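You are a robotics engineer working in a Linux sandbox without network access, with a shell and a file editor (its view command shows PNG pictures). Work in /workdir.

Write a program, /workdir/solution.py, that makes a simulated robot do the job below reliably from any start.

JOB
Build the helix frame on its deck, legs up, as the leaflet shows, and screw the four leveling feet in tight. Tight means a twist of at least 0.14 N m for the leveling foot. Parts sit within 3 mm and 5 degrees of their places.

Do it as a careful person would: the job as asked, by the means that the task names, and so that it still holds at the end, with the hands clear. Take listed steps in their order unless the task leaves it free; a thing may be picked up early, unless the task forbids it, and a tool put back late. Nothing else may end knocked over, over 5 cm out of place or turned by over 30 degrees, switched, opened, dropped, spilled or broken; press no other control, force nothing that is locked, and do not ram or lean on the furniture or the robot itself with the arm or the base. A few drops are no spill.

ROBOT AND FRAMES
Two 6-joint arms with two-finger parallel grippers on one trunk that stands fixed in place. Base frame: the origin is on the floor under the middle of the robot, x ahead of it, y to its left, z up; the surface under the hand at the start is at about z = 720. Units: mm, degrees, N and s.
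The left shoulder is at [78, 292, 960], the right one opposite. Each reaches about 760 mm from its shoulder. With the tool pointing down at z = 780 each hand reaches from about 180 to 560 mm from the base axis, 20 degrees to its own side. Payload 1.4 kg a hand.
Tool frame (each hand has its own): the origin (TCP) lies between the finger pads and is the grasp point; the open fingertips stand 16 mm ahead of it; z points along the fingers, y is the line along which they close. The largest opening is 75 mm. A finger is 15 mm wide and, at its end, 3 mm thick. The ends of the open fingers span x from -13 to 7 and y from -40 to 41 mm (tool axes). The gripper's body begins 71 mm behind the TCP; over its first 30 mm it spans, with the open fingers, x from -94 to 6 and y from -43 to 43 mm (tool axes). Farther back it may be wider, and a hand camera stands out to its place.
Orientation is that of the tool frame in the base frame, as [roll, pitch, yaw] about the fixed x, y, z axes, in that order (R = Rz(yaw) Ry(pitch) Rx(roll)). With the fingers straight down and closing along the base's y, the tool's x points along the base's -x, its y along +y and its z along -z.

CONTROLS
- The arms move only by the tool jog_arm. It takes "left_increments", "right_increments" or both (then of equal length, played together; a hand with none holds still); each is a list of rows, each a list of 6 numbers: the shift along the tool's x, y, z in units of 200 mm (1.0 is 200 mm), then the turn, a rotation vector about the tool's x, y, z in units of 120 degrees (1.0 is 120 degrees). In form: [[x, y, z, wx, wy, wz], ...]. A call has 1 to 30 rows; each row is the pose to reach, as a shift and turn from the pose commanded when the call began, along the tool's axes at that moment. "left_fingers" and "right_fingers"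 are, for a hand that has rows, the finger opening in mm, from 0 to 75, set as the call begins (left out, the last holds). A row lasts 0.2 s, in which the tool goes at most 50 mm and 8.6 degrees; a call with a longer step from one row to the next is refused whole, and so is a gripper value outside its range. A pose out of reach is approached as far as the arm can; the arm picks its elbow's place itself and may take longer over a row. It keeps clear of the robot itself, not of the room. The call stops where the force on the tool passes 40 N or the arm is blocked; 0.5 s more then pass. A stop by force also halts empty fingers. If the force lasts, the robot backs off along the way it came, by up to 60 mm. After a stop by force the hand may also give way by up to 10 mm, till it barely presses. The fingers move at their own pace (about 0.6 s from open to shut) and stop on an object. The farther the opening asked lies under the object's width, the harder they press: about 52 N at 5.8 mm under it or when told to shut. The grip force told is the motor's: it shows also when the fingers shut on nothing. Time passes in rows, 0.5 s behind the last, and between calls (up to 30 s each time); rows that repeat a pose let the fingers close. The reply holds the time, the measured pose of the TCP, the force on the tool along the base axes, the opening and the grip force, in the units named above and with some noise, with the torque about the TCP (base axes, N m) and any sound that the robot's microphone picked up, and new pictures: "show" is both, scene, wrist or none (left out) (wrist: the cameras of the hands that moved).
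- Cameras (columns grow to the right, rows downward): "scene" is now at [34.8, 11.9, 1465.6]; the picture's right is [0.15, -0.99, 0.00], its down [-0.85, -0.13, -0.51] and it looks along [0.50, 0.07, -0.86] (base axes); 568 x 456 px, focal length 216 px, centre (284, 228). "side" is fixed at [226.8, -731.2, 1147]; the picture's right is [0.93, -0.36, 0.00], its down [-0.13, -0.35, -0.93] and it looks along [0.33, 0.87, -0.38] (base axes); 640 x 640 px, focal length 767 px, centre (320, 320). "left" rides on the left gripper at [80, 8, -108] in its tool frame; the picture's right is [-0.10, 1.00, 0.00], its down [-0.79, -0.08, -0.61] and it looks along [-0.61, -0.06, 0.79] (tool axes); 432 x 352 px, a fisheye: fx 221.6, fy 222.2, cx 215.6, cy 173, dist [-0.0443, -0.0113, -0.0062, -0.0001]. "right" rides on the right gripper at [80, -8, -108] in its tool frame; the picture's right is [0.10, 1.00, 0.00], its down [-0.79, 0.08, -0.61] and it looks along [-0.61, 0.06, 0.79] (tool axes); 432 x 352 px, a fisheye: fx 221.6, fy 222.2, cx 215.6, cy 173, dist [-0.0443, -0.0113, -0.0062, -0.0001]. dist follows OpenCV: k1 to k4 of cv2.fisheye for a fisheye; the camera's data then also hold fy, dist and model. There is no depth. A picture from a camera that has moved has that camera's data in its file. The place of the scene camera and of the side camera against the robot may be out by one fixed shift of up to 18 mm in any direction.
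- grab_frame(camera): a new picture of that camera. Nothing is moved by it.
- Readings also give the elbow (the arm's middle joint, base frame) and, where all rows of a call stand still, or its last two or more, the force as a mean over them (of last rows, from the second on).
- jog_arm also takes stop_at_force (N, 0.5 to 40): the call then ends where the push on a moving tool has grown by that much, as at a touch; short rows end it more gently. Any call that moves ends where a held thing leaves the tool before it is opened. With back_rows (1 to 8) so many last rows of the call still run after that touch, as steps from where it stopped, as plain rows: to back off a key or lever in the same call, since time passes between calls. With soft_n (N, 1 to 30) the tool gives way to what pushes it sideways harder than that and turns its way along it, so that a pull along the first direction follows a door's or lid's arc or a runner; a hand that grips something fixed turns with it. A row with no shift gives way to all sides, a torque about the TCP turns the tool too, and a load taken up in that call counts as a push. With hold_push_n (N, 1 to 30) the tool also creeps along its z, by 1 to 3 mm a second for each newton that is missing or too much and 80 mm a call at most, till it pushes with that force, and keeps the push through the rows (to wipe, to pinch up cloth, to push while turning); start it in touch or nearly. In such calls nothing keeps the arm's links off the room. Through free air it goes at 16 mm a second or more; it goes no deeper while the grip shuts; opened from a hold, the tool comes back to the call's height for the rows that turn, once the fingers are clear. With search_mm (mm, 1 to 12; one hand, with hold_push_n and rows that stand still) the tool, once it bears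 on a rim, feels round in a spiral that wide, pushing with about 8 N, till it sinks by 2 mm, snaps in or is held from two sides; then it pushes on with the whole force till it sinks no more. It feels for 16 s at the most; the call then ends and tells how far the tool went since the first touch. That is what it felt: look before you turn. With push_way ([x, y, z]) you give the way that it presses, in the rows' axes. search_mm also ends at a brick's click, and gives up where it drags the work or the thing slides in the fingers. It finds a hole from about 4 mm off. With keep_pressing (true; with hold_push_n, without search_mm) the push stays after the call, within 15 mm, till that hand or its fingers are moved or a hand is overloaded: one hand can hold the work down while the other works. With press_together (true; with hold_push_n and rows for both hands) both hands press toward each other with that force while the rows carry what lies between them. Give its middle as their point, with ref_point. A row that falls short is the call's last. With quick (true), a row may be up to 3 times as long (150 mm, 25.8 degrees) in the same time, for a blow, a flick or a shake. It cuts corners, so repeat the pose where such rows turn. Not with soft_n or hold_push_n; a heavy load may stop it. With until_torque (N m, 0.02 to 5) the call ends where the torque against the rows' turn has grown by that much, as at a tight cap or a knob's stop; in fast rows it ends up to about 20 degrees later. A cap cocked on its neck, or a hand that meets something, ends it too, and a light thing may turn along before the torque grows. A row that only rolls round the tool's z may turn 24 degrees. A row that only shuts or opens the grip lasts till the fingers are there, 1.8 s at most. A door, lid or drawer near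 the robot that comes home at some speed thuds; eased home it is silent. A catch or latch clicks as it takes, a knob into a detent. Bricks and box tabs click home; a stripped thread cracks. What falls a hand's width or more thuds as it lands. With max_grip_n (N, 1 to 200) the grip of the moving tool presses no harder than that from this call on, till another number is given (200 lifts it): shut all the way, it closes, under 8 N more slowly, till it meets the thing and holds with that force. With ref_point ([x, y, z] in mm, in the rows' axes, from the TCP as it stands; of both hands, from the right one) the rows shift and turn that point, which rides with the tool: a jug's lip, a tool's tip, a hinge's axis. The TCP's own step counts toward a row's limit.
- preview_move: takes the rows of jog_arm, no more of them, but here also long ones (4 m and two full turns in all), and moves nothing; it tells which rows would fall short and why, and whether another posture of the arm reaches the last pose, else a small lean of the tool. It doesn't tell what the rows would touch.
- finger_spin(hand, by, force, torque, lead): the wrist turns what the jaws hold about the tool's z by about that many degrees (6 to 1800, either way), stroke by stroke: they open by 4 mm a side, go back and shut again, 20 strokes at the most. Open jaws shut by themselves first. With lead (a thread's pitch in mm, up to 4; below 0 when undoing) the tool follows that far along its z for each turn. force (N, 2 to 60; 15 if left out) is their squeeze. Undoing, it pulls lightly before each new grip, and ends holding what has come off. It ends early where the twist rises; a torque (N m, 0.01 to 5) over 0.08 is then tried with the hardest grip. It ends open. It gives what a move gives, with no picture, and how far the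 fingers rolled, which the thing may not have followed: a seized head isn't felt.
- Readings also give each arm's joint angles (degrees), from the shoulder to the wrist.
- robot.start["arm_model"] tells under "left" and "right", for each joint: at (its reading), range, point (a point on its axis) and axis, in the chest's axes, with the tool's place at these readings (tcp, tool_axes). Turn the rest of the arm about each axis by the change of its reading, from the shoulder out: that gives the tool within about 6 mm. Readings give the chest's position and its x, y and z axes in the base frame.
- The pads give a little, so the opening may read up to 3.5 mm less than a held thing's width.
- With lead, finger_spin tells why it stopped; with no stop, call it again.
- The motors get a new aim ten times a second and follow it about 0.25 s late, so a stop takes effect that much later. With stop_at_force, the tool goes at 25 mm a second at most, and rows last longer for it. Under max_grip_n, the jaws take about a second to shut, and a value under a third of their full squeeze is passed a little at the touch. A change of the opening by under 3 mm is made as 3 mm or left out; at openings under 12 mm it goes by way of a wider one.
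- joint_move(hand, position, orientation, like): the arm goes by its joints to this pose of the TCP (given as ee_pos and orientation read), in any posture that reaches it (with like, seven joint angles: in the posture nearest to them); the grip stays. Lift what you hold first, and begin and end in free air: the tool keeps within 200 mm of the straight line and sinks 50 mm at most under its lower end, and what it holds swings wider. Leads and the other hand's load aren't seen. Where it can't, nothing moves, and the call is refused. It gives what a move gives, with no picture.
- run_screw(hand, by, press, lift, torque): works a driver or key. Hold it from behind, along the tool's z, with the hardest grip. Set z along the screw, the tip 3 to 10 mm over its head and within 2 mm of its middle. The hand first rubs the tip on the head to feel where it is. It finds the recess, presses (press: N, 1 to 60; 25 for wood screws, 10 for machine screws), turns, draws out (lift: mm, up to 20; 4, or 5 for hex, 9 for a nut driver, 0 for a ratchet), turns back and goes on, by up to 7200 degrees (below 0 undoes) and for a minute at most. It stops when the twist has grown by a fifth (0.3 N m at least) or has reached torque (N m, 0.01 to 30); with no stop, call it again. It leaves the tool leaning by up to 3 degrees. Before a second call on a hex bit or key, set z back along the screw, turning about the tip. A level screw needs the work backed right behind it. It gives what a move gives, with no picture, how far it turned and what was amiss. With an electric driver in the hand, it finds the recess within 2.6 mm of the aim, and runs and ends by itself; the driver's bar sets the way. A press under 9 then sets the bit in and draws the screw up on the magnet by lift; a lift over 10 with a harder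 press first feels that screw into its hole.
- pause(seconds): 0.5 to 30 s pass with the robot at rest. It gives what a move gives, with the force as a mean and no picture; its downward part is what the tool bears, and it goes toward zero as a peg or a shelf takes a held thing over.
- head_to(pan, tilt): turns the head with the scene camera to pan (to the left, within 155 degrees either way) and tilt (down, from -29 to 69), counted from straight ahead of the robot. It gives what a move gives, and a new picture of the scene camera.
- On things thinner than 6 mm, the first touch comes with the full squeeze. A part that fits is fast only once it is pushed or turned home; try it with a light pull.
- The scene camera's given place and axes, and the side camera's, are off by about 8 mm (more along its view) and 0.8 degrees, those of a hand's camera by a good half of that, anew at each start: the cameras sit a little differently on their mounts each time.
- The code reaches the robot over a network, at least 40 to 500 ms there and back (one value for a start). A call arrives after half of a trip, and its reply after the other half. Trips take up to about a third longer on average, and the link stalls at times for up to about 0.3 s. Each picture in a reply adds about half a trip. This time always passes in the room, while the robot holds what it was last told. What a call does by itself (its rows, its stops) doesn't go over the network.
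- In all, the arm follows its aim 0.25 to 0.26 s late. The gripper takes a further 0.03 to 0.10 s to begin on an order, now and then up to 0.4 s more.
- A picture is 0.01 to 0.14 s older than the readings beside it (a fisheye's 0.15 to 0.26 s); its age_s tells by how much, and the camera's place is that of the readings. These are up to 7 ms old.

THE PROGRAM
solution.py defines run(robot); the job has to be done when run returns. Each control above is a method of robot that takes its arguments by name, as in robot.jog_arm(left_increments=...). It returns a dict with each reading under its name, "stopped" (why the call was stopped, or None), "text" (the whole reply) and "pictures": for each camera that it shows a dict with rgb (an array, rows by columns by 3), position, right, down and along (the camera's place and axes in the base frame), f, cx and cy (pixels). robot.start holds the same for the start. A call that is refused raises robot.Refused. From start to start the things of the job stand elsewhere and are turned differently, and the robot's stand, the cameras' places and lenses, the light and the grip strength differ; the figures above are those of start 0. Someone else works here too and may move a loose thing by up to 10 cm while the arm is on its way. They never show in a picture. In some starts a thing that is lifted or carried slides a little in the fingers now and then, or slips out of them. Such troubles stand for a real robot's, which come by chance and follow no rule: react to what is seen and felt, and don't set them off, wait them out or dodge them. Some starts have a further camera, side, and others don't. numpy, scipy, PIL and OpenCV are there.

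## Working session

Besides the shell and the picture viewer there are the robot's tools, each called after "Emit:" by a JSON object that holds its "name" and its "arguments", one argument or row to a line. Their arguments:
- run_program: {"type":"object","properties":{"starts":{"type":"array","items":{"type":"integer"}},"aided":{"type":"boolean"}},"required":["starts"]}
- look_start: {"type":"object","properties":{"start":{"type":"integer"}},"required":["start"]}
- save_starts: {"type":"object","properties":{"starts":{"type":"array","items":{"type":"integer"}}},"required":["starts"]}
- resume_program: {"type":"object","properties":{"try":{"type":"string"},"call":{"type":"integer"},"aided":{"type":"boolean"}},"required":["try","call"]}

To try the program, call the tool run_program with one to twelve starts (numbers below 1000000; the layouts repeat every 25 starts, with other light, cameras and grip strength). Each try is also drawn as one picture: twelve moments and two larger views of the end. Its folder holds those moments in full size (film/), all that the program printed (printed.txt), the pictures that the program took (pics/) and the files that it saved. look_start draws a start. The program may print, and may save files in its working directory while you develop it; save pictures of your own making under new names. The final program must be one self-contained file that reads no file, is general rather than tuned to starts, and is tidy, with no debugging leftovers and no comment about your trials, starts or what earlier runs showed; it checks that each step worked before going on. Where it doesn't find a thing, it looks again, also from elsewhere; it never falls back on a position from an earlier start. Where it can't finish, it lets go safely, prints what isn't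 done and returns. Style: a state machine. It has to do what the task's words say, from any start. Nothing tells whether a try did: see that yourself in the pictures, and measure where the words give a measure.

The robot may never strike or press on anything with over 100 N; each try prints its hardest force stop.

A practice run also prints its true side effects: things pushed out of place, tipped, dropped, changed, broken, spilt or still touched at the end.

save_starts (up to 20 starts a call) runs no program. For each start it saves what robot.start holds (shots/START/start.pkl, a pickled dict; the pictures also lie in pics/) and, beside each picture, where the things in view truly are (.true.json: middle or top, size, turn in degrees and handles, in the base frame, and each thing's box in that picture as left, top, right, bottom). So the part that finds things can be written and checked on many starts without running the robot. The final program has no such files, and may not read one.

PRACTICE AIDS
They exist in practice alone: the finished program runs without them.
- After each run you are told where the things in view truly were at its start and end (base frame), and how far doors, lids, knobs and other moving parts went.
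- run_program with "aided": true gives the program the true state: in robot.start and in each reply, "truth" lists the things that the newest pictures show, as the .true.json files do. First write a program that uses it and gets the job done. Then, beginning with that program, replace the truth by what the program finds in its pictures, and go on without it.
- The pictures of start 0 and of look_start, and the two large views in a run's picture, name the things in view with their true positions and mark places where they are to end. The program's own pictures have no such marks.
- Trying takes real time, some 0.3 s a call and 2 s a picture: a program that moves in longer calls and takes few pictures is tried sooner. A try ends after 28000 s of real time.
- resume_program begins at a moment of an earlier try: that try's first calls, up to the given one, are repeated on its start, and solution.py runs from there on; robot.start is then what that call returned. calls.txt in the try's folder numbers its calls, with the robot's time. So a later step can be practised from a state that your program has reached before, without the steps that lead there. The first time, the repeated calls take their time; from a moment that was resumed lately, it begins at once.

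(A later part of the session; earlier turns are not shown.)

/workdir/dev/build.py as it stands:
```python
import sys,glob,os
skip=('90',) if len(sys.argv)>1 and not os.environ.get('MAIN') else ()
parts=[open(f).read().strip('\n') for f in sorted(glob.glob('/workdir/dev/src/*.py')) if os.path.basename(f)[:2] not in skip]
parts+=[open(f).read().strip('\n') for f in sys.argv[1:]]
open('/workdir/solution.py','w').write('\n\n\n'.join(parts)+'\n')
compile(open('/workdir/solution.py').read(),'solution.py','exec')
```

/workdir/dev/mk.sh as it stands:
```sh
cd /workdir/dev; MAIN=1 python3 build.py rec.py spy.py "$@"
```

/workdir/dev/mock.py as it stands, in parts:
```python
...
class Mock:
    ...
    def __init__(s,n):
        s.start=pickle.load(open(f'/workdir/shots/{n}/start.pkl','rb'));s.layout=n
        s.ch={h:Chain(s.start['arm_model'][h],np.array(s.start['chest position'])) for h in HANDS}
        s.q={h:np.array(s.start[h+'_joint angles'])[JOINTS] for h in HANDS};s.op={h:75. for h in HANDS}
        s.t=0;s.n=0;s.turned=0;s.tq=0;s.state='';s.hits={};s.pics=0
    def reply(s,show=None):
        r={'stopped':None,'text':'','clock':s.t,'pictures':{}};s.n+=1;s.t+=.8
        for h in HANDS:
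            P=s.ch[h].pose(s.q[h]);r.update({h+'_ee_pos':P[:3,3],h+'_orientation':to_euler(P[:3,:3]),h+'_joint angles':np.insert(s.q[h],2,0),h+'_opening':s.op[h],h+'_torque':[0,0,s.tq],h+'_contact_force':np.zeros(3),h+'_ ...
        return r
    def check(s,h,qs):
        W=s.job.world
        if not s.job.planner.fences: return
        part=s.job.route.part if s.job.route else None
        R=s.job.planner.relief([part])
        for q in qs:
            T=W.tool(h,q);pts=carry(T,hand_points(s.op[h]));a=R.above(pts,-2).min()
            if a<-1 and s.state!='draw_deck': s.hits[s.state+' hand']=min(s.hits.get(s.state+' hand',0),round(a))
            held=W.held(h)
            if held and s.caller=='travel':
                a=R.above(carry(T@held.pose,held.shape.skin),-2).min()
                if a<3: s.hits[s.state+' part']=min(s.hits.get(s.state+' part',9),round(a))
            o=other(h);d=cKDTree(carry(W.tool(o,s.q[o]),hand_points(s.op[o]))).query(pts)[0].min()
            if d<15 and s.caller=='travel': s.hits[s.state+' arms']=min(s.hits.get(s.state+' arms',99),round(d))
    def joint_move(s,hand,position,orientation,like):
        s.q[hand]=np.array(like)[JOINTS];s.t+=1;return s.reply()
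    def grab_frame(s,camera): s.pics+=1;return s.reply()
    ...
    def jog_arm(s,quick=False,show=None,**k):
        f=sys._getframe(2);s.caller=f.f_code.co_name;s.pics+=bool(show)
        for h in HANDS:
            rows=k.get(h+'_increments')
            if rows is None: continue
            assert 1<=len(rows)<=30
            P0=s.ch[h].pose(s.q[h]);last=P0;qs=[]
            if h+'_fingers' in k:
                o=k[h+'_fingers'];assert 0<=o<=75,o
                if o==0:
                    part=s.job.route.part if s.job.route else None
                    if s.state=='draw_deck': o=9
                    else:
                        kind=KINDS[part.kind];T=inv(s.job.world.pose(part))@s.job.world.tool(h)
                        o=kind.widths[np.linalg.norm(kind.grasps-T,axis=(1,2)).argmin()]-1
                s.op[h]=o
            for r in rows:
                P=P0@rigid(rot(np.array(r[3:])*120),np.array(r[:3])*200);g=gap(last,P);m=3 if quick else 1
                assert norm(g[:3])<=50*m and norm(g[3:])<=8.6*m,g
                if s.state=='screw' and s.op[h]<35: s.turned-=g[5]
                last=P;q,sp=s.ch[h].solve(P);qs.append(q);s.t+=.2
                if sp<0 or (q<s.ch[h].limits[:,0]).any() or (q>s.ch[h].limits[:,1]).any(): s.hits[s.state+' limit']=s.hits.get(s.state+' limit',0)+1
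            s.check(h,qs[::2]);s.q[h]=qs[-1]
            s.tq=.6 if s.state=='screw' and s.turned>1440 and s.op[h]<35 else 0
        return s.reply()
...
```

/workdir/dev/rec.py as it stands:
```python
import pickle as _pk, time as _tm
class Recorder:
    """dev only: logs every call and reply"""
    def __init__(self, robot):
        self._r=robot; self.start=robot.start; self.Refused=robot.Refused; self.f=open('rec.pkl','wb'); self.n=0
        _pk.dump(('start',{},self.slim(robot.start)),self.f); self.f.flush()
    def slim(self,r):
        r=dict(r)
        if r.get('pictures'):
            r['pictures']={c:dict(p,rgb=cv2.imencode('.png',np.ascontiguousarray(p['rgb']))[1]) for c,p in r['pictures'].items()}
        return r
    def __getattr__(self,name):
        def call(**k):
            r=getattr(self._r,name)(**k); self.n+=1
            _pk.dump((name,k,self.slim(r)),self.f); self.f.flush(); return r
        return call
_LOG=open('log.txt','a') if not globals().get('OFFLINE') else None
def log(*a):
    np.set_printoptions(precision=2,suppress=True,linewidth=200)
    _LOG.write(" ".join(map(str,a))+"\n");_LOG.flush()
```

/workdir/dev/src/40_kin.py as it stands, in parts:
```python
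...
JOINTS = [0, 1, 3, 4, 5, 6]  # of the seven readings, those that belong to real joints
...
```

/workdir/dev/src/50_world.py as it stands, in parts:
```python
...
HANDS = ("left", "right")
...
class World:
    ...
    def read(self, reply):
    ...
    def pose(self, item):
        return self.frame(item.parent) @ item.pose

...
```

```bash
cd /workdir/dev; python3 - <<'E'
s=open('mock.py').read()
s=s.replace("s.t=0;s.n=0;","s.P={h:s.ch[h].pose(s.q[h]) for h in HANDS};s.t=0;s.n=0;")
s=s.replace("P=s.ch[h].pose(s.q[h]);r.update","P=s.P[h];r.update")
s=s.replace("s.q[hand]=np.array(like)[JOINTS];","s.q[hand]=np.array(like)[JOINTS];s.P[hand]=s.ch[hand].pose(s.q[hand]);")
s=s.replace("P0=s.ch[h].pose(s.q[h]);last","P0=s.P[h];last").replace("s.q[h]=qs[-1]","s.q[h]=qs[-1];s.P[h]=last")
s=s.replace("if a<-1 and s.state!='draw_deck'","if a<-1 and s.state!='draw_deck' and (s.caller=='travel' or s.state not in('seat','let_go') and a<-4)")
open('mock.py','w').write(s)
E
(python3 mock.py 1 2 3 4 5 6 7 8 9 10 11 12 > /tmp/m1.txt &  python3 mock.py 13 14 15 16 17 18 19 20 21 22 23 24 > /tmp/m2.txt; wait); cat /tmp/m1.txt /tmp/m2.txt | cut -c1-420
```

```text
1 t=578 calls=254 pics=160 cpu=7 lL7 lL14 lL16 cLp6 cL14 cL15 gR14 gR15 gR14 gR16 fRp11 {} ["the foot can't be handed over", 'not done: 4 x foot']
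2 t=1199 calls=540 pics=292 cpu=15 lR14 lL16 lL16 cL14 cL15 cL16 gR14 gR16 gR16 gR16 fR16 fR16 fR16 fR15 {'screw hand': -4} ['no foot can be taken']
3 t=1244 calls=555 pics=290 cpu=13 lL11 lL15 lL15 cLp6 cL14 cL15 gR9 gR14 gR16 gR16 fR13 fR13 fR16 fR16 {} []
4 t=711 calls=309 pics=186 cpu=12 lL15 lL16 lL16 cL5 cL15 cL16 gR14 gR16 gR16 gR16 fR5 fRp11 {'draw_deck limit': 38} ["the foot can't be handed over", 'not done: 3 x foot']
5 t=595 calls=262 pics=167 cpu=7 lL16 lL16 lL16 cL15 cL15 cL15 gRr8 gL16 gR14 gR15 gR16 fRp6 {} ["the foot can't be handed over", 'not done: 4 x foot']
6 t=1167 calls=511 pics=275 cpu=13 lL16 lL16 lL16 cL15 cL16 cL16 gR14 gR16 gR16 gR16 fL14 fR16 fR16 fR16 {} []
7 t=1193 calls=528 pics=290 cpu=15 lL15 lL16 lL16 cL11 cL15 cL15 gR14 gR16 gR16 gR16 fR15 fR15 fR16 fR14 {} ['no foot can be taken']
8 t=605 calls=333 pics=263 cpu=8 lR15 lL16 lL16 cL15 cL16 {} ['no cross joist can be taken', 'no cross joist can be taken', 'no cross joist can be taken', 'no cross joist can be taken']
9 t=538 calls=240 pics=155 cpu=8 lR14 lL16 lL16 cL13 cL15 cL15 gR15 gR16 gR16 gR16 fRp11 {} ["the foot can't be handed over", 'not done: 4 x foot']
10 t=536 calls=240 pics=155 cpu=8 lR14 lL16 lL16 cL14 cL15 cL15 gR15 gR16 gR16 gR16 fRp11 {} ["the foot can't be handed over", 'not done: 4 x foot']
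11 t=1203 calls=526 pics=280 cpu=13 lL15 lL16 lL16 cLp5 cL15 cL16 gR15 gR16 gR16 gR16 fR14 fR15 fR16 fR16 {} []
12 t=1179 calls=513 pics=275 cpu=14 lL16 lL16 lL16 cL15 cL15 cL15 gR14 gR14 gR16 gR16 fR13 fR16 fR16 fR16 {} []
13 t=544 calls=241 pics=155 cpu=8 lL15 lL16 lL16 cL13 cL16 cL16 gR14 gR16 gR16 gR16 fRp11 {} ["the foot can't be handed over", 'not done: 4 x foot']
14 t=1172 calls=511 pics=275 cpu=14 lL15 lL16 lL16 cL15 cL16 cL16 gR14 gR15 gR16 gR16 fR6 fL13 fR15 fR16 {'take hand': -4} []
15 t=1253 calls=566 pics=294 cpu=14 lL14 lL16 lL16 cLp6 cL15 cL15 gR13 gR14 gR16 gR16 fR5 fR12 fR16 fR16 {'screw hand': -6} []
16 t=1356 calls=658 pics=428 cpu=21 lL16 lL16 lL16 cL15 cL16 cL16 gR14 gR16 gR16 gR16 fRp7 fR15 fR16 {'take hand': -4} ['no foot can be taken', 'no foot can be taken', 'no foot can be taken', 'no foot can be taken']
17 t=449 calls=264 pics=221 cpu=5 lL13 lL16 {} ['no long joist can be taken', 'no long joist can be taken', 'no long joist can be taken', 'no long joist can be taken']
18 t=1169 calls=514 pics=275 cpu=14 lL16 lL16 lL16 cL15 cL16 cL16 gR13 gR15 gR16 gR16 fL14 fR14 fR16 fR16 {'take hand': -7} []
19 t=1224 calls=544 pics=305 cpu=16 lL15 lL16 lL16 cL12 cL16 cL16 gR14 gR15 gR16 gR16 fR16 fR16 fR16 fR14 {'draw_deck limit': 42} ['no foot can be taken', 'no foot can be taken']
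20 t=1288 calls=580 pics=299 cpu=13 lLp6 lL14 lL16 cLp6 cL13 cL15 gR14 gR15 gR14 gR16 fR13 fR15 fR15 fR16 {'take hand': -5} []
21 t=536 calls=240 pics=155 cpu=8 lR15 lL16 lL16 cL11 cL15 cL16 gR15 gR16 gR16 gR16 fRp11 {} ["the foot can't be handed over", 'not done: 4 x foot']
22 t=586 calls=255 pics=160 cpu=8 lR14 lL15 lL16 cLp5 cL14 cL15 gR14 gR15 gR16 gR16 fRp10 {} ["the foot can't be handed over", 'not done: 4 x foot']
23 t=546 calls=241 pics=155 cpu=8 lL16 lL16 lL16 cL15 cL16 cL16 gR14 gR15 gR16 gR16 fRp11 {} ["the foot can't be handed over", 'not done: 4 x foot']
24 t=1215 calls=527 pics=280 cpu=14 lR13 lL14 lL16 cLp5 cL13 cL15 gR14 gR15 gR16 gR16 fR15 fR16 fR16 fR16 {'draw_deck limit': 44} []
```

```bash
cd /workdir/dev; sh mk.sh
```

```text
(no output)
```

Emit:
{"name": "run_program", "arguments": {
  "starts": [0,6,11],
  "aided": true
}}

```text
start 0: the program ran to its end; ended at 707 s after 253 calls; force stops 0; side effects: frame leg0 is still touched; picture: runs/013_start0/film.png
truly, at the start (base frame, mm): frame deck middle [503.0, 50.0, 740.0], turned -87.0 degrees; long joist middle [515.0, 355.0, 751.0], turned -5.0 degrees; cross joist middle [526.0, 481.0, 755.0], turned -5.0 degrees; long joist middle [512.0, 313.0, 751.0], turned -5.0 degrees; cross joist middle [522.0, 439.0, 755.0], turned -5.0 degrees; long joist middle [508.0, 272.0, 751.0], turned -5.0 degrees; cross joist middle [519.0, 397.0, 755.0], turned -5.0 degrees; frame leg middle [367.0, -299.0, 776.0], turned -92.0 degrees; frame leg middle [437.0, -302.0, 776.0], turned -92.0 degrees; frame leg middle [507.0, -305.0, 776.0], turned -92.0 degrees; frame leg middle [577.0, -308.0, 776.0], turned -92.0 degrees; leveling foot middle [383.0, -170.0, 739.0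], turned 91.0 degrees; leveling foot middle [355.0, -238.0, 739.0], turned 121.0 degrees; leveling foot middle [571.0, -160.0, 739.0], turned -150.0 degrees; leveling foot middle [518.0, -258.0, 739.0], turned -131.0 degrees; leg rack middle [474.0, -254.0, 731.0], turned -92.0 degrees
truly, at the end (base frame, mm): frame deck middle [360.0, 57.0, 740.0], turned -88.0 degrees; long joist middle [465.0, 62.0, 745.0], turned -88.0 degrees; cross joist middle [365.0, -78.0, 749.0], turned 2.0 degrees; long joist middle [360.0, 57.0, 745.0], turned -88.0 degrees; cross joist middle [359.0, 57.0, 749.0], turned 2.0 degrees; long joist middle [255.0, 53.0, 745.0], turned -87.0 degrees; cross joist middle [354.0, 192.0, 749.0], turned 2.0 degrees; frame leg middle [263.0, -390.0, 950.0], turned -89.0 degrees; frame leg middle [443.0, 179.0, 779.0], turned 3.0 degrees; frame leg middle [507.0, -305.0, 776.0], turned -92.0 degrees; frame leg middle [577.0, -308.0, 776.0], turned -92.0 degrees; leveling foot middle [383.0, -170.0, 739.0], turned 91.0 degrees; leveling foot middle [355.0, -238.0, 739.0], turned 121.0 degrees; leveling foot middle [571.0, -160.0, 739.0], turned -150.0 degrees; leveling foot middle [518.0, -258.0, 739.0], turned -131.0 degrees; leg rack middle [474.0, -254.0, 731.0], turned -92.0 degrees
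the long joist isn't home
the leg is not where it was
the leg is not where it was
the leg has slid in the fingers
the leg didn't go home
the leg didn't go home
the leg didn't go home
the leg didn't go home
the leg didn't go home
the leg didn't go home
the leg didn't go home
the leg didn't go home
the leg didn't go home
the leg didn't go home
not done: 3 x leg, 4 x foot

start 6: the program ran to its end; ended at 1447 s after 514 calls; force stops 0; side effects: none; picture: runs/013_start6/film.png
truly, at the start (base frame, mm): frame deck middle [447.0, 3.0, 740.0], turned -91.0 degrees; long joist middle [433.0, 293.0, 751.0], turned 1.0 degrees; cross joist middle [431.0, 419.0, 755.0], turned 1.0 degrees; long joist middle [434.0, 251.0, 751.0], turned 1.0 degrees; cross joist middle [432.0, 377.0, 755.0], turned 1.0 degrees; long joist middle [435.0, 209.0, 751.0], turned 1.0 degrees; cross joist middle [433.0, 335.0, 755.0], turned 1.0 degrees; frame leg middle [311.0, -347.0, 776.0], turned -91.0 degrees; frame leg middle [381.0, -348.0, 776.0], turned -91.0 degrees; frame leg middle [451.0, -350.0, 776.0], turned -91.0 degrees; frame leg middle [521.0, -352.0, 776.0], turned -91.0 degrees; leveling foot middle [331.0, -297.0, 739.0], turned -134.0 degrees; leveling foot middle [324.0, -202.0, 739.0], turned 55.0 degrees; leveling foot middle [538.0, -193.0, 733.0], turned -175.0 degrees; leveling foot middle [485.0, -208.0, 739.0], turned 142.0 degrees; leg rack middle [418.0, -299.0, 731.0], turned -91.0 degrees
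truly, at the end (base frame, mm): frame deck middle [366.0, 6.0, 740.0], turned -94.0 degrees; long joist middle [262.0, 14.0, 745.0], turned -94.0 degrees; cross joist middle [376.0, 141.0, 749.0], turned -4.0 degrees; long joist middle [366.0, 7.0, 745.0], turned -94.0 degrees; cross joist middle [367.0, 7.0, 749.0], turned -4.0 degrees; long joist middle [471.0, -1.0, 745.0], turned -94.0 degrees; cross joist middle [358.0, -128.0, 749.0], turned -4.0 degrees; frame leg middle [446.0, -118.0, 779.0], turned -4.0 degrees; frame leg middle [271.0, -105.0, 779.0], turned -4.0 degrees; frame leg middle [462.0, 118.0, 779.0], turned -4.0 degrees; frame leg middle [287.0, 131.0, 779.0], turned -5.0 degrees; leveling foot middle [287.0, 131.0, 830.0], turned 101.0 degrees; leveling foot middle [445.0, -80.0, 742.0], turned -43.0 degrees; leveling foot middle [538.0, -193.0, 733.0], turned -175.0 degrees; leveling foot middle [412.0, -98.0, 745.0], turned 20.0 degrees; joist rack middle [433.0, 315.0, 734.0], turned -89.0 degrees
the leg didn't go home
the leg didn't go home
the leg is not where it was
the leg is not where it was
the leg is not where it was
the leg is not where it was
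the leg is not where it was
the leg is not where it was
the leg is not where it was
the leg is not where it was
the leg is not where it was
the leg is not where it was
the leg is not where it was
the leg is not where it was
the fingers missed the foot
the fingers missed the foot
the fingers missed the foot
the fingers missed the foot
the fingers missed the foot
the foot didn't go home
the deck is not where it was
the foot didn't tighten
the foot is not where it was
the foot is not where it was
the foot is not where it was
the foot is not where it was
the foot is not where it was
not done: 3 x foot

start 11: the program ran to its end; ended at 484 s after 166 calls; force stops 0; side effects: frame cross1 is still touched; picture: runs/013_start11/film.png
truly, at the start (base frame, mm): frame deck middle [472.0, -101.0, 740.0], turned -89.0 degrees; long joist middle [470.0, 198.0, 751.0], turned -1.0 degrees; cross joist middle [473.0, 324.0, 755.0], turned -1.0 degrees; long joist middle [470.0, 156.0, 751.0], turned -1.0 degrees; cross joist middle [472.0, 282.0, 755.0], turned -1.0 degrees; long joist middle [469.0, 114.0, 751.0], turned -1.0 degrees; cross joist middle [471.0, 240.0, 755.0], turned -1.0 degrees; frame leg middle [298.0, -476.0, 776.0], turned -80.0 degrees; frame leg middle [367.0, -465.0, 776.0], turned -80.0 degrees; frame leg middle [436.0, -453.0, 776.0], turned -80.0 degrees; frame leg middle [505.0, -441.0, 776.0], turned -80.0 degrees; leveling foot middle [341.0, -397.0, 739.0], turned -88.0 degrees; leveling foot middle [402.0, -328.0, 739.0], turned 158.0 degrees; leveling foot middle [330.0, -314.0, 733.0], turned 178.0 degrees; leveling foot middle [476.0, -399.0, 739.0], turned 79.0 degrees; leg rack middle [393.0, -409.0, 731.0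], turned -80.0 degrees
truly, at the end (base frame, mm): frame deck middle [348.0, -98.0, 740.0], turned -90.0 degrees; long joist middle [453.0, -99.0, 745.0], turned -91.0 degrees; cross joist middle [473.0, 324.0, 755.0], turned -1.0 degrees; long joist middle [348.0, -98.0, 745.0], turned -90.0 degrees; cross joist middle [304.0, -396.0, 938.0], turned 180.0 degrees; long joist middle [243.0, -98.0, 745.0], turned -90.0 degrees; cross joist middle [471.0, 240.0, 755.0], turned -1.0 degrees; frame leg middle [298.0, -476.0, 776.0], turned -80.0 degrees; frame leg middle [367.0, -465.0, 776.0], turned -80.0 degrees; frame leg middle [436.0, -453.0, 776.0], turned -80.0 degrees; frame leg middle [505.0, -441.0, 776.0], turned -80.0 degrees; leveling foot middle [341.0, -397.0, 739.0], turned -88.0 degrees; leveling foot middle [402.0, -328.0, 739.0], turned 158.0 degrees; leveling foot middle [330.0, -314.0, 733.0], turned 178.0 degrees; leveling foot middle [476.0, -399.0, 739.0], turned 79.0 degrees; leg rack middle [393.0, -409.0, 731.0], turned -80.0 degrees
the long joist didn't go home
the long joist didn't go home
the long joist didn't go home
the cross joist didn't go home
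the cross joist didn't go home
the cross joist has slid in the fingers
the cross joist didn't go home
the cross joist didn't go home
the cross joist didn't go home
the cross joist has slid in the fingers
the cross joist can't be seated as it lies in the fingers
the cross joist can't be handed over
not done: 3 x cross joist, 4 x leg, 4 x foot
```

```bash
cd /workdir/runs/013_start0; cut -c1-210 log.txt | head -175
```

```text
2 == survey t=2 
3 PRINT deck 0.9999999958734959
3 PRINT joist rack 0.8577530526567859
3 PRINT leg rack 0.7217015966134653
3 look s  ok 0.97/704 inn [-3.1 -7.9 18.2 0.3 -0.2 -0.1]
4 look l  ok 0.99/938 inn [-2.2 6.1 0.4 5.3 -1.9 -1.2]
5 look l  ok 0.97/1394 inn [1.5 -0.7 -0.7 -0.1 -0.3 -0.3]
7 look r  ok 0.96/536 inn [1.5 3.5 6.8 1.3 0.1 0.4]
7 == find_feet t=18 
8 look r  ok 0.91/659 inn [-2.3 0.8 0.0 -0.6 -0.1 -0.0]
9 look r  ok 0.93/359 inn [-0.4 1.0 0.7 0.1 0.0 0.2]
10 look r  ok 0.93/721 inn [-0.7 -0.1 0.0 0.0 0.0 0.2]
11 look r  ok 0.92/924 inn [1.1 0.3 -0.2 -0.0 -0.2 -0.3]
    fit_foot 4 0.51 [0.5 -0.6 0.7 429.6 -83.4 772.6]
    fit_foot 4 1.29 [-0.0 -0.0 1.0 521.1 -259.1 744.9]
    fit_foot 4 1.38 [0.0 0.0 1.0 386.0 -171.2 744.8]
    fit_foot 4 0.45 [-0.4 0.6 0.7 575.5 -66.0 775.3]
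    fit_foot 4 0.32 [0.6 -0.4 0.7 452.9 -139.0 735.5]
    fit_foot 4 1.16 [-0.0 -0.0 1.0 574.3 -162.0 744.8]
    fit_foot 4 0.39 [-0.2 -0.8 0.6 387.4 -340.4 752.4]
    fit_foot 4 0.52 [0.1 -0.7 0.7 258.4 -172.9 735.4]
    fit_foot 4 1.34 [-0.0 -0.0 1.0 358.2 -238.1 744.9]
    fit_foot 4 0.34 [-0.0 -0.0 1.0 509.3 -306.1 748.3]
    fit_foot 4 0.39 [1.0 0.0 -0.0 405.9 -22.4 744.0]
    fit_foot 4 0.18 [-0.0 -0.0 1.0 579.3 -310.6 748.2]
    fit_foot 4 0.26 [-0.7 -0.2 0.7 485.4 -341.4 750.5]
    fit_foot 4 0.22 [-1.0 0.1 -0.1 435.5 -306.9 841.3]
11 == draw_deck t=26 
  pull 270.0 [507.1 49.5] -87.3 [-132.1 0.0 0.0]
13 look l  ok 0.98/617 inn [-1.0 -1.7 -1.1 -0.6 0.4 0.1]
19 look l  ok 0.97/709 inn [0.5 -1.3 0.8 -0.0 0.1 -0.5]
  pull 270.0 [363.7 55.3] -87.5 [0.0 0.0 0.0]
19 == choose t=53 
19 == take t=53 long joist left seat 0 stop 0 passed False score 16.3 grasp [0.0 0.0 -1.0 -20.0 0.0 -10.0]
20 look l  ok 0.98/1194 inn [1.1 -1.0 -1.3 0.1 -0.2 -0.2] | long joist 1.00/154 d[0.0 0.0 0.0 -0.0 0.0 0.0] T est-true [-0.9 -0.3 0.5] z751 tilt 0/0
21 look l  ok 0.90/777 inn [0.0 -0.6 -0.9 0.1 -0.2 -0.0] | long joist 0.64/61 d[0.0 0.0 0.0 -0.0 0.0 0.1] T est-true [-0.8 -0.2 0.5] z751 tilt 0/0
22   clasp True 8.4 err [-0.0 -0.1 0.7 -0.1 0.2 -0.3]
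23 == bring t=68 
25 look l + ok 0.92/308 inn [0.3 1.5 -0.4 0.1 0.5 0.2] | long joist 0.67/58 d[0.7 -0.0 -0.2 -0.0 0.1 0.0] T est-true [0.5 -0.5 0.5] z808 tilt 1/1
25 == seat t=71 
26 look l  ok 0.88/257 inn [-0.0 0.4 -0.3 0.1 -0.0 -0.1] | long joist 0.50/22 d[0.0 -0.0 0.1 0.0 -0.0 0.0] T est-true [-0.0 -0.1 1.1] z786 tilt 0/0
26   misfit [0.5 -4.1 41.5 0.5 -4.4 41.7] F [0.0 0.2 0.5]
27   misfit [-0.3 -4.8 24.3 -0.3 -5.7 25.2] F [-1.2 1.1 -1.1]
28 look l  ok 0.93/101 inn [-0.3 -0.1 -0.0 -0.0 0.1 -0.0]
28   misfit [0.9 -0.7 15.8 0.9 -0.9 16.1] F [-0.5 -0.1 -0.5]
29   misfit [-0.0 -0.7 0.8 -0.0 -1.0 1.2] F [-0.3 1.3 0.2]
31 look l  ok 0.84/109 inn [0.3 -0.2 0.4 0.1 -0.0 -0.0]
31   misfit [0.3 -0.2 0.7 0.3 -0.2 1.4] F [-2.8 2.8 4.7]
31 == let_go t=88 
34 look l  ok 0.90/510 inn [0.1 0.5 -0.6 0.1 0.2 0.1] | long joist 0.90/134 d[0.0 -0.0 3.4 -0.1 0.1 -0.2] T est-true [0.1 -0.5 3.9] z745 tilt 0/0
34   misfit [-0.1 0.1 3.4 -0.1 -0.4 3.3] F 
34 PRINT long joist 1 is in place
34 == choose t=94 
34 == take t=94 long joist left seat 1 stop 1 passed False score 16.3 grasp [0.0 0.0 -1.0 -20.0 0.0 -10.0]
35 look l  ok 0.97/1011 inn [-0.2 -1.3 -1.0 0.2 -0.3 -0.1] | long joist 0.98/152 d[0.0 -0.1 0.0 -0.0 0.0 -0.0] T est-true [-0.8 0.4 0.5] z751 tilt 0/0
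36 look l  ok 0.89/682 inn [0.7 -1.1 -0.4 0.1 -0.2 -0.2] | long joist 0.65/62 d[0.0 0.2 0.0 -0.0 0.0 0.1] T est-true [-0.9 0.6 0.6] z751 tilt 0/0
37   clasp True 8.4 err [0.8 -0.6 0.6 -0.1 -0.3 -0.2]
38 == bring t=108 
40 look l + ok 0.78/372 inn [-0.2 -0.1 -0.7 0.2 0.1 0.2] | long joist 0.99/87 d[0.4 -0.0 0.3 0.0 0.4 0.0] T est-true [0.7 -0.5 0.8] z807 tilt 1/1
40 == seat t=112 
41 look l  ok 0.95/256 inn [-0.6 -0.4 -0.3 -0.1 0.1 -0.2] | long joist 0.98/40 d[0.0 -0.0 0.3 0.0 0.1 -0.0] T est-true [-0.4 -0.8 1.1] z760 tilt 0/0
41   misfit [-1.4 -2.0 15.8 -1.4 -2.9 15.5] F [2.1 -1.4 -1.7]
42   misfit [-0.4 -1.3 1.9 -0.4 -1.0 2.2] F [-2.3 1.0 0.1]
44 look l  ok 0.97/142 inn [0.5 -0.1 0.3 0.1 0.0 -0.1]
44   misfit [0.2 0.3 1.2 0.2 0.3 1.0] F [-0.8 0.7 3.2]
44 == let_go t=122 
47 look l  ok 0.80/534 inn [-0.2 -0.1 -0.6 0.1 -0.0 0.1] | long joist 0.95/142 d[0.0 -0.1 3.7 -0.1 0.2 0.0] T est-true [-0.1 0.1 4.2] z745 tilt 0/0
47   misfit [-0.2 -0.1 3.9 -0.2 -0.1 3.5] F 
47 PRINT the long joist isn't home
47 == choose t=128 
47 == take t=128 long joist left seat 1 stop 1 passed False score 16.3 grasp [0.0 0.0 -1.0 -20.0 0.0 -10.0]
48 look l  ok 0.79/525 inn [0.1 -0.1 0.1 0.0 -0.0 -0.0] | long joist 0.97/145 d[0.0 0.1 2.1 -0.0 0.1 -0.0] T est-true [0.0 0.1 6.3] z745 tilt 0/0
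49 look l  ok 0.89/311 inn [-0.7 0.1 -0.3 0.1 -0.0 -0.1] | long joist 0.98/43 d[0.0 0.0 -1.8 0.0 -0.4 0.0] T est-true [0.1 -0.1 4.5] z745 tilt 0/0
51   clasp True 8.4 err [-0.4 0.2 -0.3 0.0 0.0 0.1]
52 == bring t=144 
54 look l + ok 0.76/360 inn [-0.1 -0.3 -0.0 0.1 0.1 0.1] | long joist 0.87/76 d[-0.1 0.0 -4.0 0.0 -0.1 -0.1] T est-true [0.4 -0.2 -0.3] z809 tilt 0/0
54 == seat t=145 
55 look l  ok 0.92/260 inn [-0.1 -0.7 -0.3 0.1 0.1 -0.1] | long joist 0.73/32 d[-0.0 -0.0 0.5 -0.0 0.2 0.0] T est-true [0.4 -0.2 0.2] z761 tilt 0/0
55   misfit [-1.0 -1.3 15.8 -1.0 -1.7 15.6] F [1.7 -2.3 -0.4]
56   misfit [0.4 -0.1 0.0 0.4 -0.6 0.3] F [-0.5 0.2 0.4]
58 look l  ok 0.99/139 inn [0.1 0.1 0.4 0.0 -0.0 -0.1]
58   misfit [0.5 0.4 -0.0 0.5 0.1 0.4] F [-1.6 0.2 3.3]
58 == let_go t=156 
61 look l  ok 0.80/538 inn [0.3 0.0 -0.4 0.1 -0.0 0.1] | long joist 0.94/142 d[0.0 0.2 3.3 -0.1 0.1 -0.1] T est-true [0.2 0.1 3.8] z745 tilt 0/0
61   misfit [-0.1 0.3 3.5 -0.1 0.1 3.2] F 
61 PRINT long joist 2 is in place
61 == choose t=162 
61 == take t=162 long joist left seat 2 stop 2 passed False score 16.3 grasp [0.0 0.0 -1.0 -20.0 0.0 -10.0]
62 look l  ok 0.97/862 inn [0.2 -1.4 -0.5 0.2 -0.4 -0.1] | long joist 0.98/152 d[0.0 -0.1 0.0 -0.0 0.0 -0.0] T est-true [-0.3 -0.0 0.5] z751 tilt 0/0
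63 look l  ok 0.87/533 inn [-0.0 -1.2 -0.8 0.1 -0.2 -0.1] | long joist 0.58/56 d[0.0 -0.0 0.0 -0.0 0.0 0.0] T est-true [-0.6 0.0 0.6] z751 tilt 0/0
65   clasp True 8.4 err [-0.8 -0.1 -1.6 0.0 0.0 -0.0]
66 == bring t=180 
68 look l + ok 0.89/449 inn [-1.0 -0.9 -0.1 0.1 0.1 0.2] | long joist 0.95/76 d[0.5 0.0 -0.4 0.0 0.3 -0.0] T est-true [0.5 -0.2 0.7] z821 tilt 1/1
68 == seat t=184 
69 look l  ok 0.86/239 inn [0.4 -0.3 1.1 -0.1 -0.0 -0.1] | long joist 0.97/42 d[-0.0 0.0 0.1 -0.0 -0.0 -0.0] T est-true [0.7 0.2 2.2] z785 tilt 1/0
69   misfit [0.6 3.9 41.4 0.6 3.8 41.9] F [-0.2 -0.3 -0.1]
70   misfit [0.1 3.9 26.1 0.1 3.8 26.8] F [0.2 0.0 -0.6]
71 look l  ok 0.89/78 inn [-0.7 0.4 -0.3 0.1 -0.0 -0.0]
71   misfit [-0.4 0.3 14.0 -0.4 0.4 14.2] F [0.3 -1.2 -0.7]
72   misfit [0.5 0.7 1.6 0.5 0.3 1.8] F [-2.1 0.2 -0.4]
74 look l  ok 0.85/74 inn [-0.1 -0.5 0.0 0.1 0.0 0.0]
74   misfit [-0.4 0.1 0.8 -0.4 0.0 0.9] F [-3.9 2.1 3.3]
74 == let_go t=201 
77 look l  ok 0.89/657 inn [-0.0 -0.7 -0.5 0.2 0.0 0.1] | long joist 0.98/147 d[0.0 0.1 2.8 -0.1 0.1 -0.1] T est-true [-0.1 -0.5 3.3] z745 tilt 0/0
77   misfit [-0.1 0.2 3.0 -0.1 -0.1 2.7] F 
77 PRINT long joist 3 is in place
77 == choose t=207 
77 == take t=207 cross joist left seat 2 stop 2 passed False score 14.7 grasp [0.2 0.0 -1.0 -40.0 0.0 -10.0]
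78 look l  ok 0.91/537 inn [-0.1 0.2 -0.6 0.1 -0.4 -0.1] | cross joist 0.80/126 d[0.2 0.3 0.0 -0.0 -0.0 0.0] T est-true [-1.1 -0.2 0.0] z755 tilt 0/0
79 look l  ok 0.85/380 inn [0.6 -0.7 -0.7 0.1 -0.2 -0.0] | cross joist 0.62/70 d[0.0 0.1 0.0 -0.0 0.0 -0.0] T est-true [-0.9 -0.2 0.1] z755 tilt 0/0
80   clasp True 8.4 err [0.6 -0.6 1.1 0.3 -0.2 -0.0]
81 == bring t=221 
83 look l + ok 0.81/794 inn [-1.5 0.2 -2.1 0.2 0.4 -0.0] | cross joist 0.43/19 d[0.0 -0.0 0.4 -0.0 0.7 0.0] T est-true [1.4 0.4 0.7] z825 tilt 0/1
83 == seat t=226 
84 look l  ok 0.79/743 inn [-0.2 -0.5 -1.3 0.0 0.2 0.0] | cross joist 0.52/22 d[-0.0 0.0 -0.0 0.0 -0.0 -0.0] T est-true [1.1 0.7 0.8] z798 tilt 1/0
84   misfit [-0.1 -2.0 50.1 0.7 -2.0 49.5] F [2.4 -3.2 -1.1]
85   misfit [-1.1 -1.4 33.0 -0.5 -1.4 31.7] F [-2.5 2.5 -1.0]
86   misfit [0.3 -0.5 23.6 0.2 -0.5 22.9] F [-1.9 2.6 -1.1]
87   misfit [0.3 -0.9 11.4 0.6 -0.9 11.1] F [-0.6 0.7 0.7]
89 look l  ok 0.78/524 inn [-0.6 1.3 -0.3 -0.0 0.0 0.1]
89   misfit [0.8 0.5 1.7 0.4 0.5 1.8] F [-1.0 2.2 1.4]
89 == let_go t=243 
92 look l  ok 0.86/1025 inn [0.5 -1.6 -1.5 0.2 0.2 -0.1] | cross joist 0.97/149 d[-0.1 -0.2 1.3 -0.1 0.3 0.0] T est-true [0.9 -0.0 1.3] z749 tilt 0/0
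92   misfit [0.3 -0.3 1.8 0.2 -0.3 0.8] F 
92 PRINT cross joist 3 is in place
92 == choose t=250 
92 == take t=250 cross joist left seat 0 stop 0 passed False score 14.7 grasp [0.2 0.0 -1.0 -40.0 0.0 -10.0]
93 look l  ok 0.97/595 inn [0.0 0.2 0.4 0.1 -0.3 -0.0] | cross joist 0.99/155 d[0.5 -0.2 0.1 -0.0 0.0 0.0] T est-true [-0.6 -0.1 0.1] z755 tilt 0/0
94 look l  ok 0.77/338 inn [0.1 -0.1 0.2 0.1 -0.2 0.0] | cross joist 0.60/66 d[-0.5 -0.1 0.0 -0.0 0.0 0.1] T est-true [-1.1 -0.2 0.1] z755 tilt 0/0
95   clasp True 8.4 err [-0.6 0.3 -0.9 -0.2 -0.1 0.1]
96 == bring t=264 
98 look l + ok 0.91/713 inn [0.1 0.8 0.2 0.1 0.0 0.1] | cross joist 0.70/34 d[-0.0 -0.0 0.6 0.0 -0.2 0.0] T est-true [-0.3 -0.2 0.6] z816 tilt 1/1
98 == seat t=267 
99 look l  ok 0.90/726 inn [-0.2 -0.0 0.1 0.0 -0.0 -0.0] | cross joist 0.74/32 d[-0.0 -0.0 0.0 0.0 -0.0 0.0] T est-true [-0.3 0.1 0.2] z798 tilt 1/0
99   misfit [-1.6 -1.2 49.6 -1.0 -1.2 48.9] F [-0.5 0.0 -1.2]
100   misfit [-1.2 -0.2 32.7 -0.8 -0.2 34.0] F [-0.4 0.0 -0.8]
101   misfit [0.1 0.2 24.4 1.0 0.2 25.3] F [-1.9 0.7 -0.7]
102   misfit [-1.3 0.5 13.4 -1.2 0.5 14.6] F [-1.3 0.0 -0.6]
104 look l  ok 0.81/486 inn [0.2 0.1 -0.0 0.1 -0.0 0.1]
104   misfit [0.2 0.9 -0.1 0.1 0.9 0.8] F [-1.5 0.8 5.4]
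104 == let_go t=284 
107 look l  ok 0.93/928 inn [0.1 0.2 0.0 0.0 0.1 -0.1] | cross joist 0.97/148 d[-0.1 0.5 1.7 -0.1 0.3 0.0] T est-true [-1.3 0.3 1.7] z749 tilt 0/0
107   misfit [-0.4 -0.3 2.2 -0.5 -0.3 1.1] F 
107 PRINT cross joist 1 is in place
107 == choose t=290 
107 == take t=290 cross joist left seat 1 stop 1 passed False score 15.0 grasp [0.0 0.0 -1.0 -50.0 0.0 -10.0]
108 look l  ok 0.96/540 inn [-0.1 -0.4 0.6 0.0 -0.3 -0.0] | cross joist 1.00/163 d[-0.2 0.0 0.0 -0.0 0.0 0.0] T est-true [-2.0 0.8 0.0] z755 tilt 0/0
109 look l  ok 0.78/261 inn [-0.3 -0.0 0.3 0.1 -0.2 0.0] | cross joist 0.47/47 d[0.7 -0.2 0.0 -0.0 0.0 0.0] T est-true [-1.3 0.4 0.0] z755 tilt 0/0
110   clasp True 8.4 err [0.7 0.5 1.3 0.0 -0.2 0.0]
111 == bring t=304 
113 look l + ok 0.89/1191 inn [-0.3 0.3 -1.2 0.1 0.2 -0.0] | cross joist 0.70/30 d[-0.0 0.0 0.3 -0.0 0.2 -0.0] T est-true [-0.3 0.3 -0.1] z811 tilt 1/1
113 == seat t=307 
114 look l  ok 0.89/1110 inn [0.1 -0.1 -0.4 0.1 0.1 0.1] | cross joist 0.73/30 d[0.1 0.0 0.2 -0.0 0.1 -0.0] T est-true [0.5 0.3 -0.2] z799 tilt 0/0
114   misfit [-1.4 -1.5 50.0 -1.4 -1.5 49.5] F [1.0 -0.1 -0.2]
115   misfit [-1.0 -0.6 32.5 -0.9 -0.6 32.5] F [-1.8 1.2 0.0]
116   misfit [-1.1 -0.7 24.4 -0.6 -0.7 24.8] F [-0.8 -0.3 -0.1]
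117   misfit [0.2 -1.2 11.0 1.1 -1.2 11.4] F [-1.7 2.0 0.0]
119 look l  ok 0.88/780 inn [-0.8 0.3 -0.4 0.1 0.1 -0.1]
119   misfit [0.1 0.5 -0.5 0.7 0.5 -0.4] F [-1.6 2.2 2.5]
119 == let_go t=323 
122 look l  ok 0.90/1385 inn [0.8 -0.5 -1.0 0.2 0.2 -0.1] | cross joist 0.97/148 d[0.6 -0.2 1.8 -0.1 0.1 -0.2] T est-true [-0.4 -0.2 1.8] z749 tilt 0/0
122   misfit [-0.2 0.6 1.9 0.6 0.6 1.7] F 
122 PRINT cross joist 2 is in place
122 == choose t=329 
122 == take t=329 leg right seat 1 stop 1 passed False score 9.3 grasp [0.7 0.0 -0.7 -4.9 0.0 -19.9]
124 look r  ok 0.92/252 inn [1.6 0.6 1.0 0.2 -0.1 0.1] | leg 0.73/17 d[0.1 -0.1 0.0 0.0 0.0 -0.0] T est-true [1.1 -1.1 0.0] z776 tilt 0/0
125 look r  ok 0.84/414 inn [0.2 -0.1 -0.0 0.3 -0.1 0.1] | leg 0.10/0 d[0.0 0.0 0.0 0.0 0.0 0.0] T est-true [1.1 -0.9 0.0] z776 tilt 0/0
127   clasp True 23.2 err [-0.1 0.4 -0.7 0.1 0.1 0.0]
128 == bring t=348 
130 look r + ok 0.94/534 inn [1.2 3.1 -1.6 0.4 -0.3 -0.2] | leg 0.77/33 d[0.5 -0.0 0.9 -0.0 -0.4 0.0] T est-true [-1.3 1.6 0.2] z843 tilt 2/1
130 == seat t=352 
131 look r  ok 0.92/545 inn [0.1 -1.3 1.9 -0.2 -0.2 0.1] | leg 0.68/23 d[0.1 -0.0 -0.0 -0.0 -0.1 0.0] T est-true [-1.6 0.9 3.0] z828 tilt 1/0
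131   misfit [2.6 -3.5 52.0] F [4.3 3.8 0.1]
132 look r  ok 0.91/510 inn [-0.3 -0.1 -1.9 0.2 0.1 0.0]
132   misfit [5.5 -4.8 43.8] F [-2.8 -2.3 -0.1]
```

View /workdir/runs/013_start6/film.png

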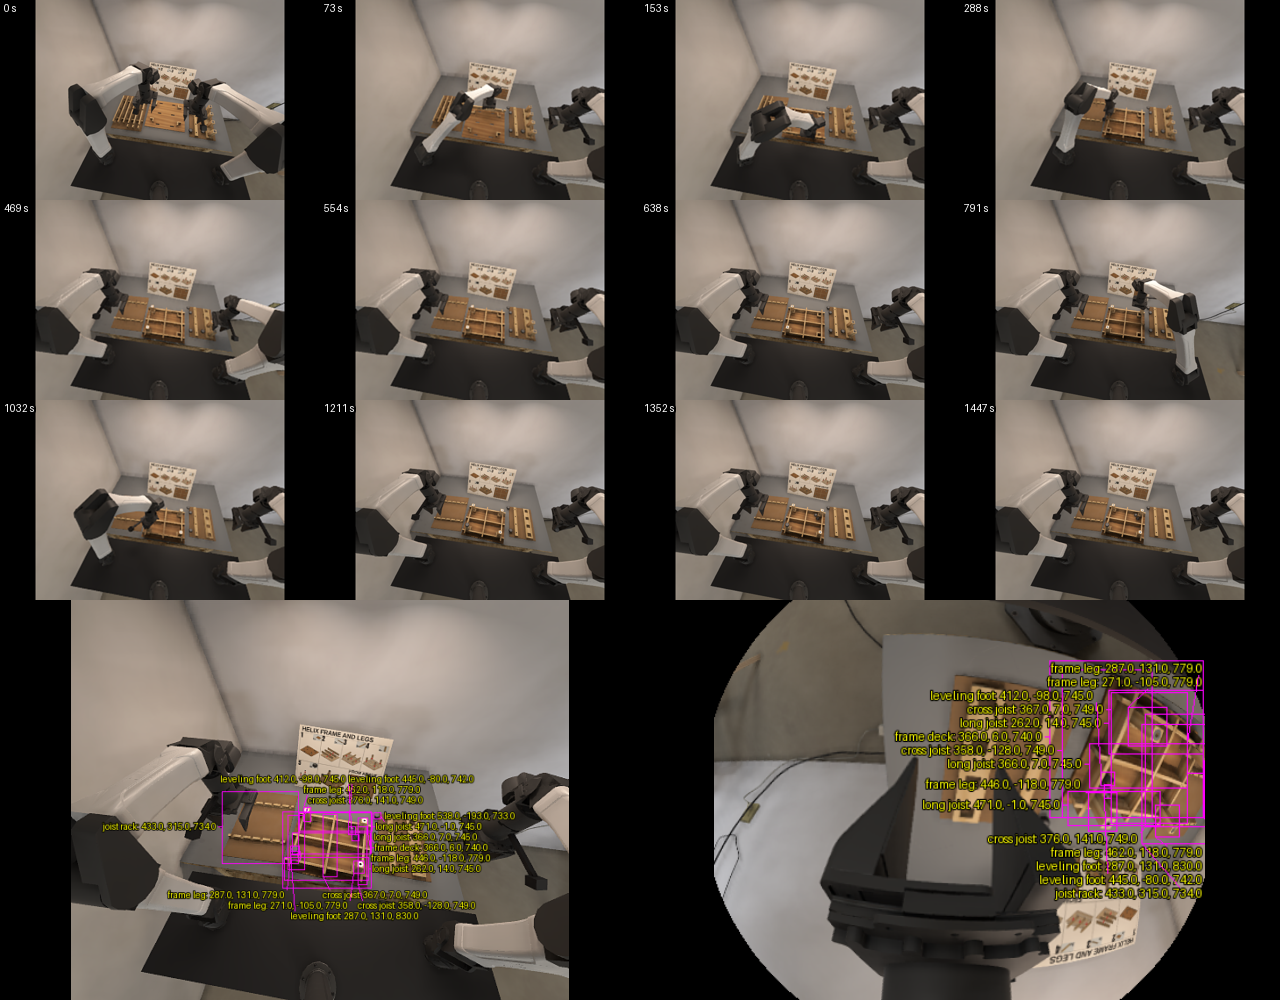

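```bash
cd /workdir/runs/013_start0; cut -c1-200 log.txt | sed -n 176,262p
```

```text
133   misfit [1.0 -1.2 37.7] F [-3.7 -3.4 0.5]
134   misfit [0.7 -1.8 33.0] F [0.9 1.0 0.5]
135   misfit [-2.4 -0.3 22.5] F [-2.0 -2.2 0.2]
137 look r  ok 0.84/473 inn [-0.1 0.9 0.1 0.2 0.0 0.2]
137   misfit [-3.0 0.1 0.6] F [-1.5 -2.1 1.2]
137 == let_go t=377 
140 look r  ok 0.89/642 inn [1.0 -0.1 -1.1 0.0 -0.1 -0.2] | leg 0.51/34 d[0.2 -0.7 0.8 -0.1 -0.0 -0.2] T est-true [-0.5 -0.3 0.8] z779 tilt 0/0
140   misfit [-0.2 0.9 0.8] F 
140 PRINT leg 2 is in place
140 == choose t=383 
140 == take t=383 leg right seat 0 stop 0 passed False score 14.5 grasp [0.5 0.0 -0.9 -4.2 0.0 -18.7]
141 look r  ok 0.85/355 inn [-0.6 0.4 -0.1 0.1 0.2 0.1] | leg 0.38/25 d[0.0 0.0 0.0 0.0 0.0 0.0] T est-true [1.4 -0.9 0.0] z776 tilt 0/0
141 PRINT the leg is not where it was
141 == survey t=387 
143 PRINT deck 0.8582502975138008
143 PRINT joist rack 0.8469642237503099
143 PRINT leg rack 0.8818945418543004
143 look s  ok 0.88/824 inn [-0.1 -0.3 -0.0 -0.0 -0.0 -0.0]
144 look l  ok 0.92/678 inn [0.7 0.0 0.4 0.1 0.2 0.0]
145 look l  ok 0.94/715 inn [-0.1 -0.3 1.4 0.1 -0.1 -0.1]
147 look r  ok 0.97/676 inn [-0.7 -0.2 0.2 0.0 -0.2 -0.1]
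147 == find_feet t=404 
148 look r  ok 0.92/679 inn [-0.6 0.1 0.7 -0.1 0.2 0.0]
149 look r  ok 0.94/475 inn [-0.1 0.3 0.2 0.1 -0.0 0.1]
150 look r  ok 0.93/614 inn [-0.7 0.2 0.8 0.0 0.1 0.2]
151 look r  ok 0.93/1056 inn [0.6 0.3 -0.6 -0.0 -0.2 -0.4]
    fit_foot 4 1.30 [0.0 -0.0 1.0 520.7 -258.8 744.8]
    fit_foot 4 0.64 [0.9 -0.0 0.4 459.8 -82.8 781.9]
    fit_foot 4 0.59 [1.0 0.3 -0.1 355.9 -86.6 783.7]
    fit_foot 4 1.40 [0.0 0.0 1.0 385.4 -170.3 744.8]
    fit_foot 4 0.51 [-0.0 -0.7 0.7 435.7 -297.8 758.2]
    fit_foot 4 0.38 [0.7 0.1 0.7 458.0 -44.9 776.8]
    fit_foot 4 0.46 [1.0 0.3 -0.1 353.9 -18.5 768.6]
    fit_foot 4 0.59 [-1.0 -0.1 0.0 380.0 -90.1 780.5]
    fit_foot 4 0.81 [-0.9 0.4 -0.1 286.2 -90.1 784.0]
    fit_foot 4 1.19 [-0.0 -0.0 1.0 573.4 -161.3 744.8]
    fit_foot 4 0.44 [-0.3 -0.7 0.6 384.0 -336.2 756.9]
    fit_foot 4 0.63 [0.4 0.6 0.7 270.7 -47.6 784.5]
    fit_foot 4 0.76 [-0.5 -0.8 -0.3 362.2 -110.7 767.2]
    fit_foot 4 0.27 [0.7 -0.1 0.7 415.0 -126.4 735.5]
151 == choose t=412 
151 == take t=412 leg right seat 0 stop 0 passed False score 14.5 grasp [0.5 0.0 -0.9 -4.2 0.0 -18.7]
152 look r  ok 0.86/351 inn [-0.4 0.1 0.5 0.1 0.2 0.0] | leg 0.44/29 d[0.4 -0.1 0.0 -0.2 -0.2 -0.0] T est-true [2.0 -0.6 0.0] z776 tilt 0/0
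152 PRINT the leg is not where it was
152 == survey t=416 
154 PRINT deck 0.8601758557892429
154 PRINT joist rack 0.8687322148516449
154 PRINT leg rack 0.889584126379901
154 look s  ok 0.88/820 inn [-0.0 -0.2 -0.0 -0.0 -0.0 0.0]
155 look l  ok 0.90/672 inn [0.7 0.0 0.5 0.0 0.2 0.0]
156 look l  ok 0.94/704 inn [-0.1 -0.0 1.2 0.2 -0.1 -0.0]
158 look r  ok 0.97/758 inn [-0.9 0.1 -0.1 -0.1 -0.2 -0.1]
158 == find_feet t=433 
159 look r  ok 0.94/519 inn [-0.6 0.0 0.2 -0.0 0.0 0.0]
160 look r  ok 0.94/323 inn [-0.5 0.3 0.5 0.2 -0.0 0.1]
161 look r  ok 0.94/618 inn [-0.6 -0.0 0.7 -0.1 0.1 0.2]
162 look r  ok 0.94/1060 inn [0.5 0.0 -0.2 -0.1 -0.2 -0.3]
    fit_foot 4 1.31 [-0.0 -0.0 1.0 520.5 -258.4 744.8]
    fit_foot 4 0.55 [0.8 -0.1 0.6 455.7 -82.5 783.6]
    fit_foot 4 0.60 [1.0 0.2 -0.1 355.0 -86.7 782.1]
    fit_foot 4 1.42 [0.0 0.0 1.0 385.5 -170.7 744.9]
    fit_foot 4 0.46 [-0.0 0.0 1.0 439.5 -302.7 748.1]
    fit_foot 4 0.39 [0.7 0.1 0.7 458.7 -47.4 776.6]
    fit_foot 4 0.89 [0.1 -0.9 -0.5 271.7 -82.3 783.5]
    fit_foot 4 0.46 [1.0 0.3 -0.1 354.0 -20.2 767.8]
    fit_foot 4 0.55 [-1.0 0.0 -0.0 381.4 -88.0 781.4]
    fit_foot 4 1.18 [-0.0 0.0 1.0 573.8 -161.7 744.8]
    fit_foot 4 0.57 [0.4 0.6 0.7 271.1 -51.7 784.8]
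    fit_foot 4 0.43 [-0.3 -0.9 -0.1 383.3 -339.5 744.7]
    fit_foot 4 0.61 [-0.6 -0.8 -0.1 359.1 -115.9 771.5]
    fit_foot 4 0.26 [-0.1 0.7 0.7 435.1 -119.0 735.4]
162 == choose t=441 
162 == take t=441 leg right seat 0 stop 0 passed False score 14.5 grasp [0.5 0.0 -0.9 -4.2 0.0 -18.7]
163 look r  ok 0.94/307 inn [-0.7 -0.2 -0.1 -0.1 0.2 0.1] | leg 0.85/38 d[0.5 0.1 0.0 -0.2 -0.1 0.1] T est-true [2.1 -1.0 0.0] z776 tilt 0/0
164 look r  ok 0.88/642 inn [-0.1 0.1 0.1 -0.1 -0.0 0.1] | leg 0.54/36 d[-0.2 0.1 0.0 -0.1 -0.0 0.1] T est-true [1.9 -0.8 0.0] z776 tilt 0/0
165   clasp True 23.2 err [1.0 -1.1 0.4 0.0 0.0 -0.2]
166 == bring t=455 
168 look r + ok 0.87/526 inn [0.8 0.7 -2.1 0.2 -0.1 -0.0] | leg 0.64/27 d[-1.4 0.0 6.5 0.0 1.6 -0.0] T est-true [0.3 -3.9 6.5] z841 tilt 0/1
168 PRINT the leg has slid in the fingers
168 == bring t=459 
170 look r + ok 0.86/512 inn [-0.6 -0.7 -0.4 0.1 -0.0 0.1] | leg 0.64/27 d[0.3 0.0 -0.3 0.0 1.3 -0.0] T est-true [0.6 -4.5 5.9] z839 tilt 2/1
170 == seat t=461 
171 look r  ok 0.86/519 inn [0.1 -0.4 -1.1 0.1 -0.1 0.1] | leg 0.68/28 d[0.6 0.0 0.1 0.0 -0.5 -0.0] T est-true [-0.3 -3.1 5.9] z821 tilt 2/0
171   misfit [2.1 0.6 47.9] F [-1.2 -1.3 -1.0]
172   misfit [-4.5 5.7 45.0] F [-1.3 -4.6 1.2]
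173   misfit [-4.0 6.4 45.1] F [0.1 -0.7 1.4]
174   misfit [-5.7 8.9 45.3] F [-1.8 -4.3 2.6]
```

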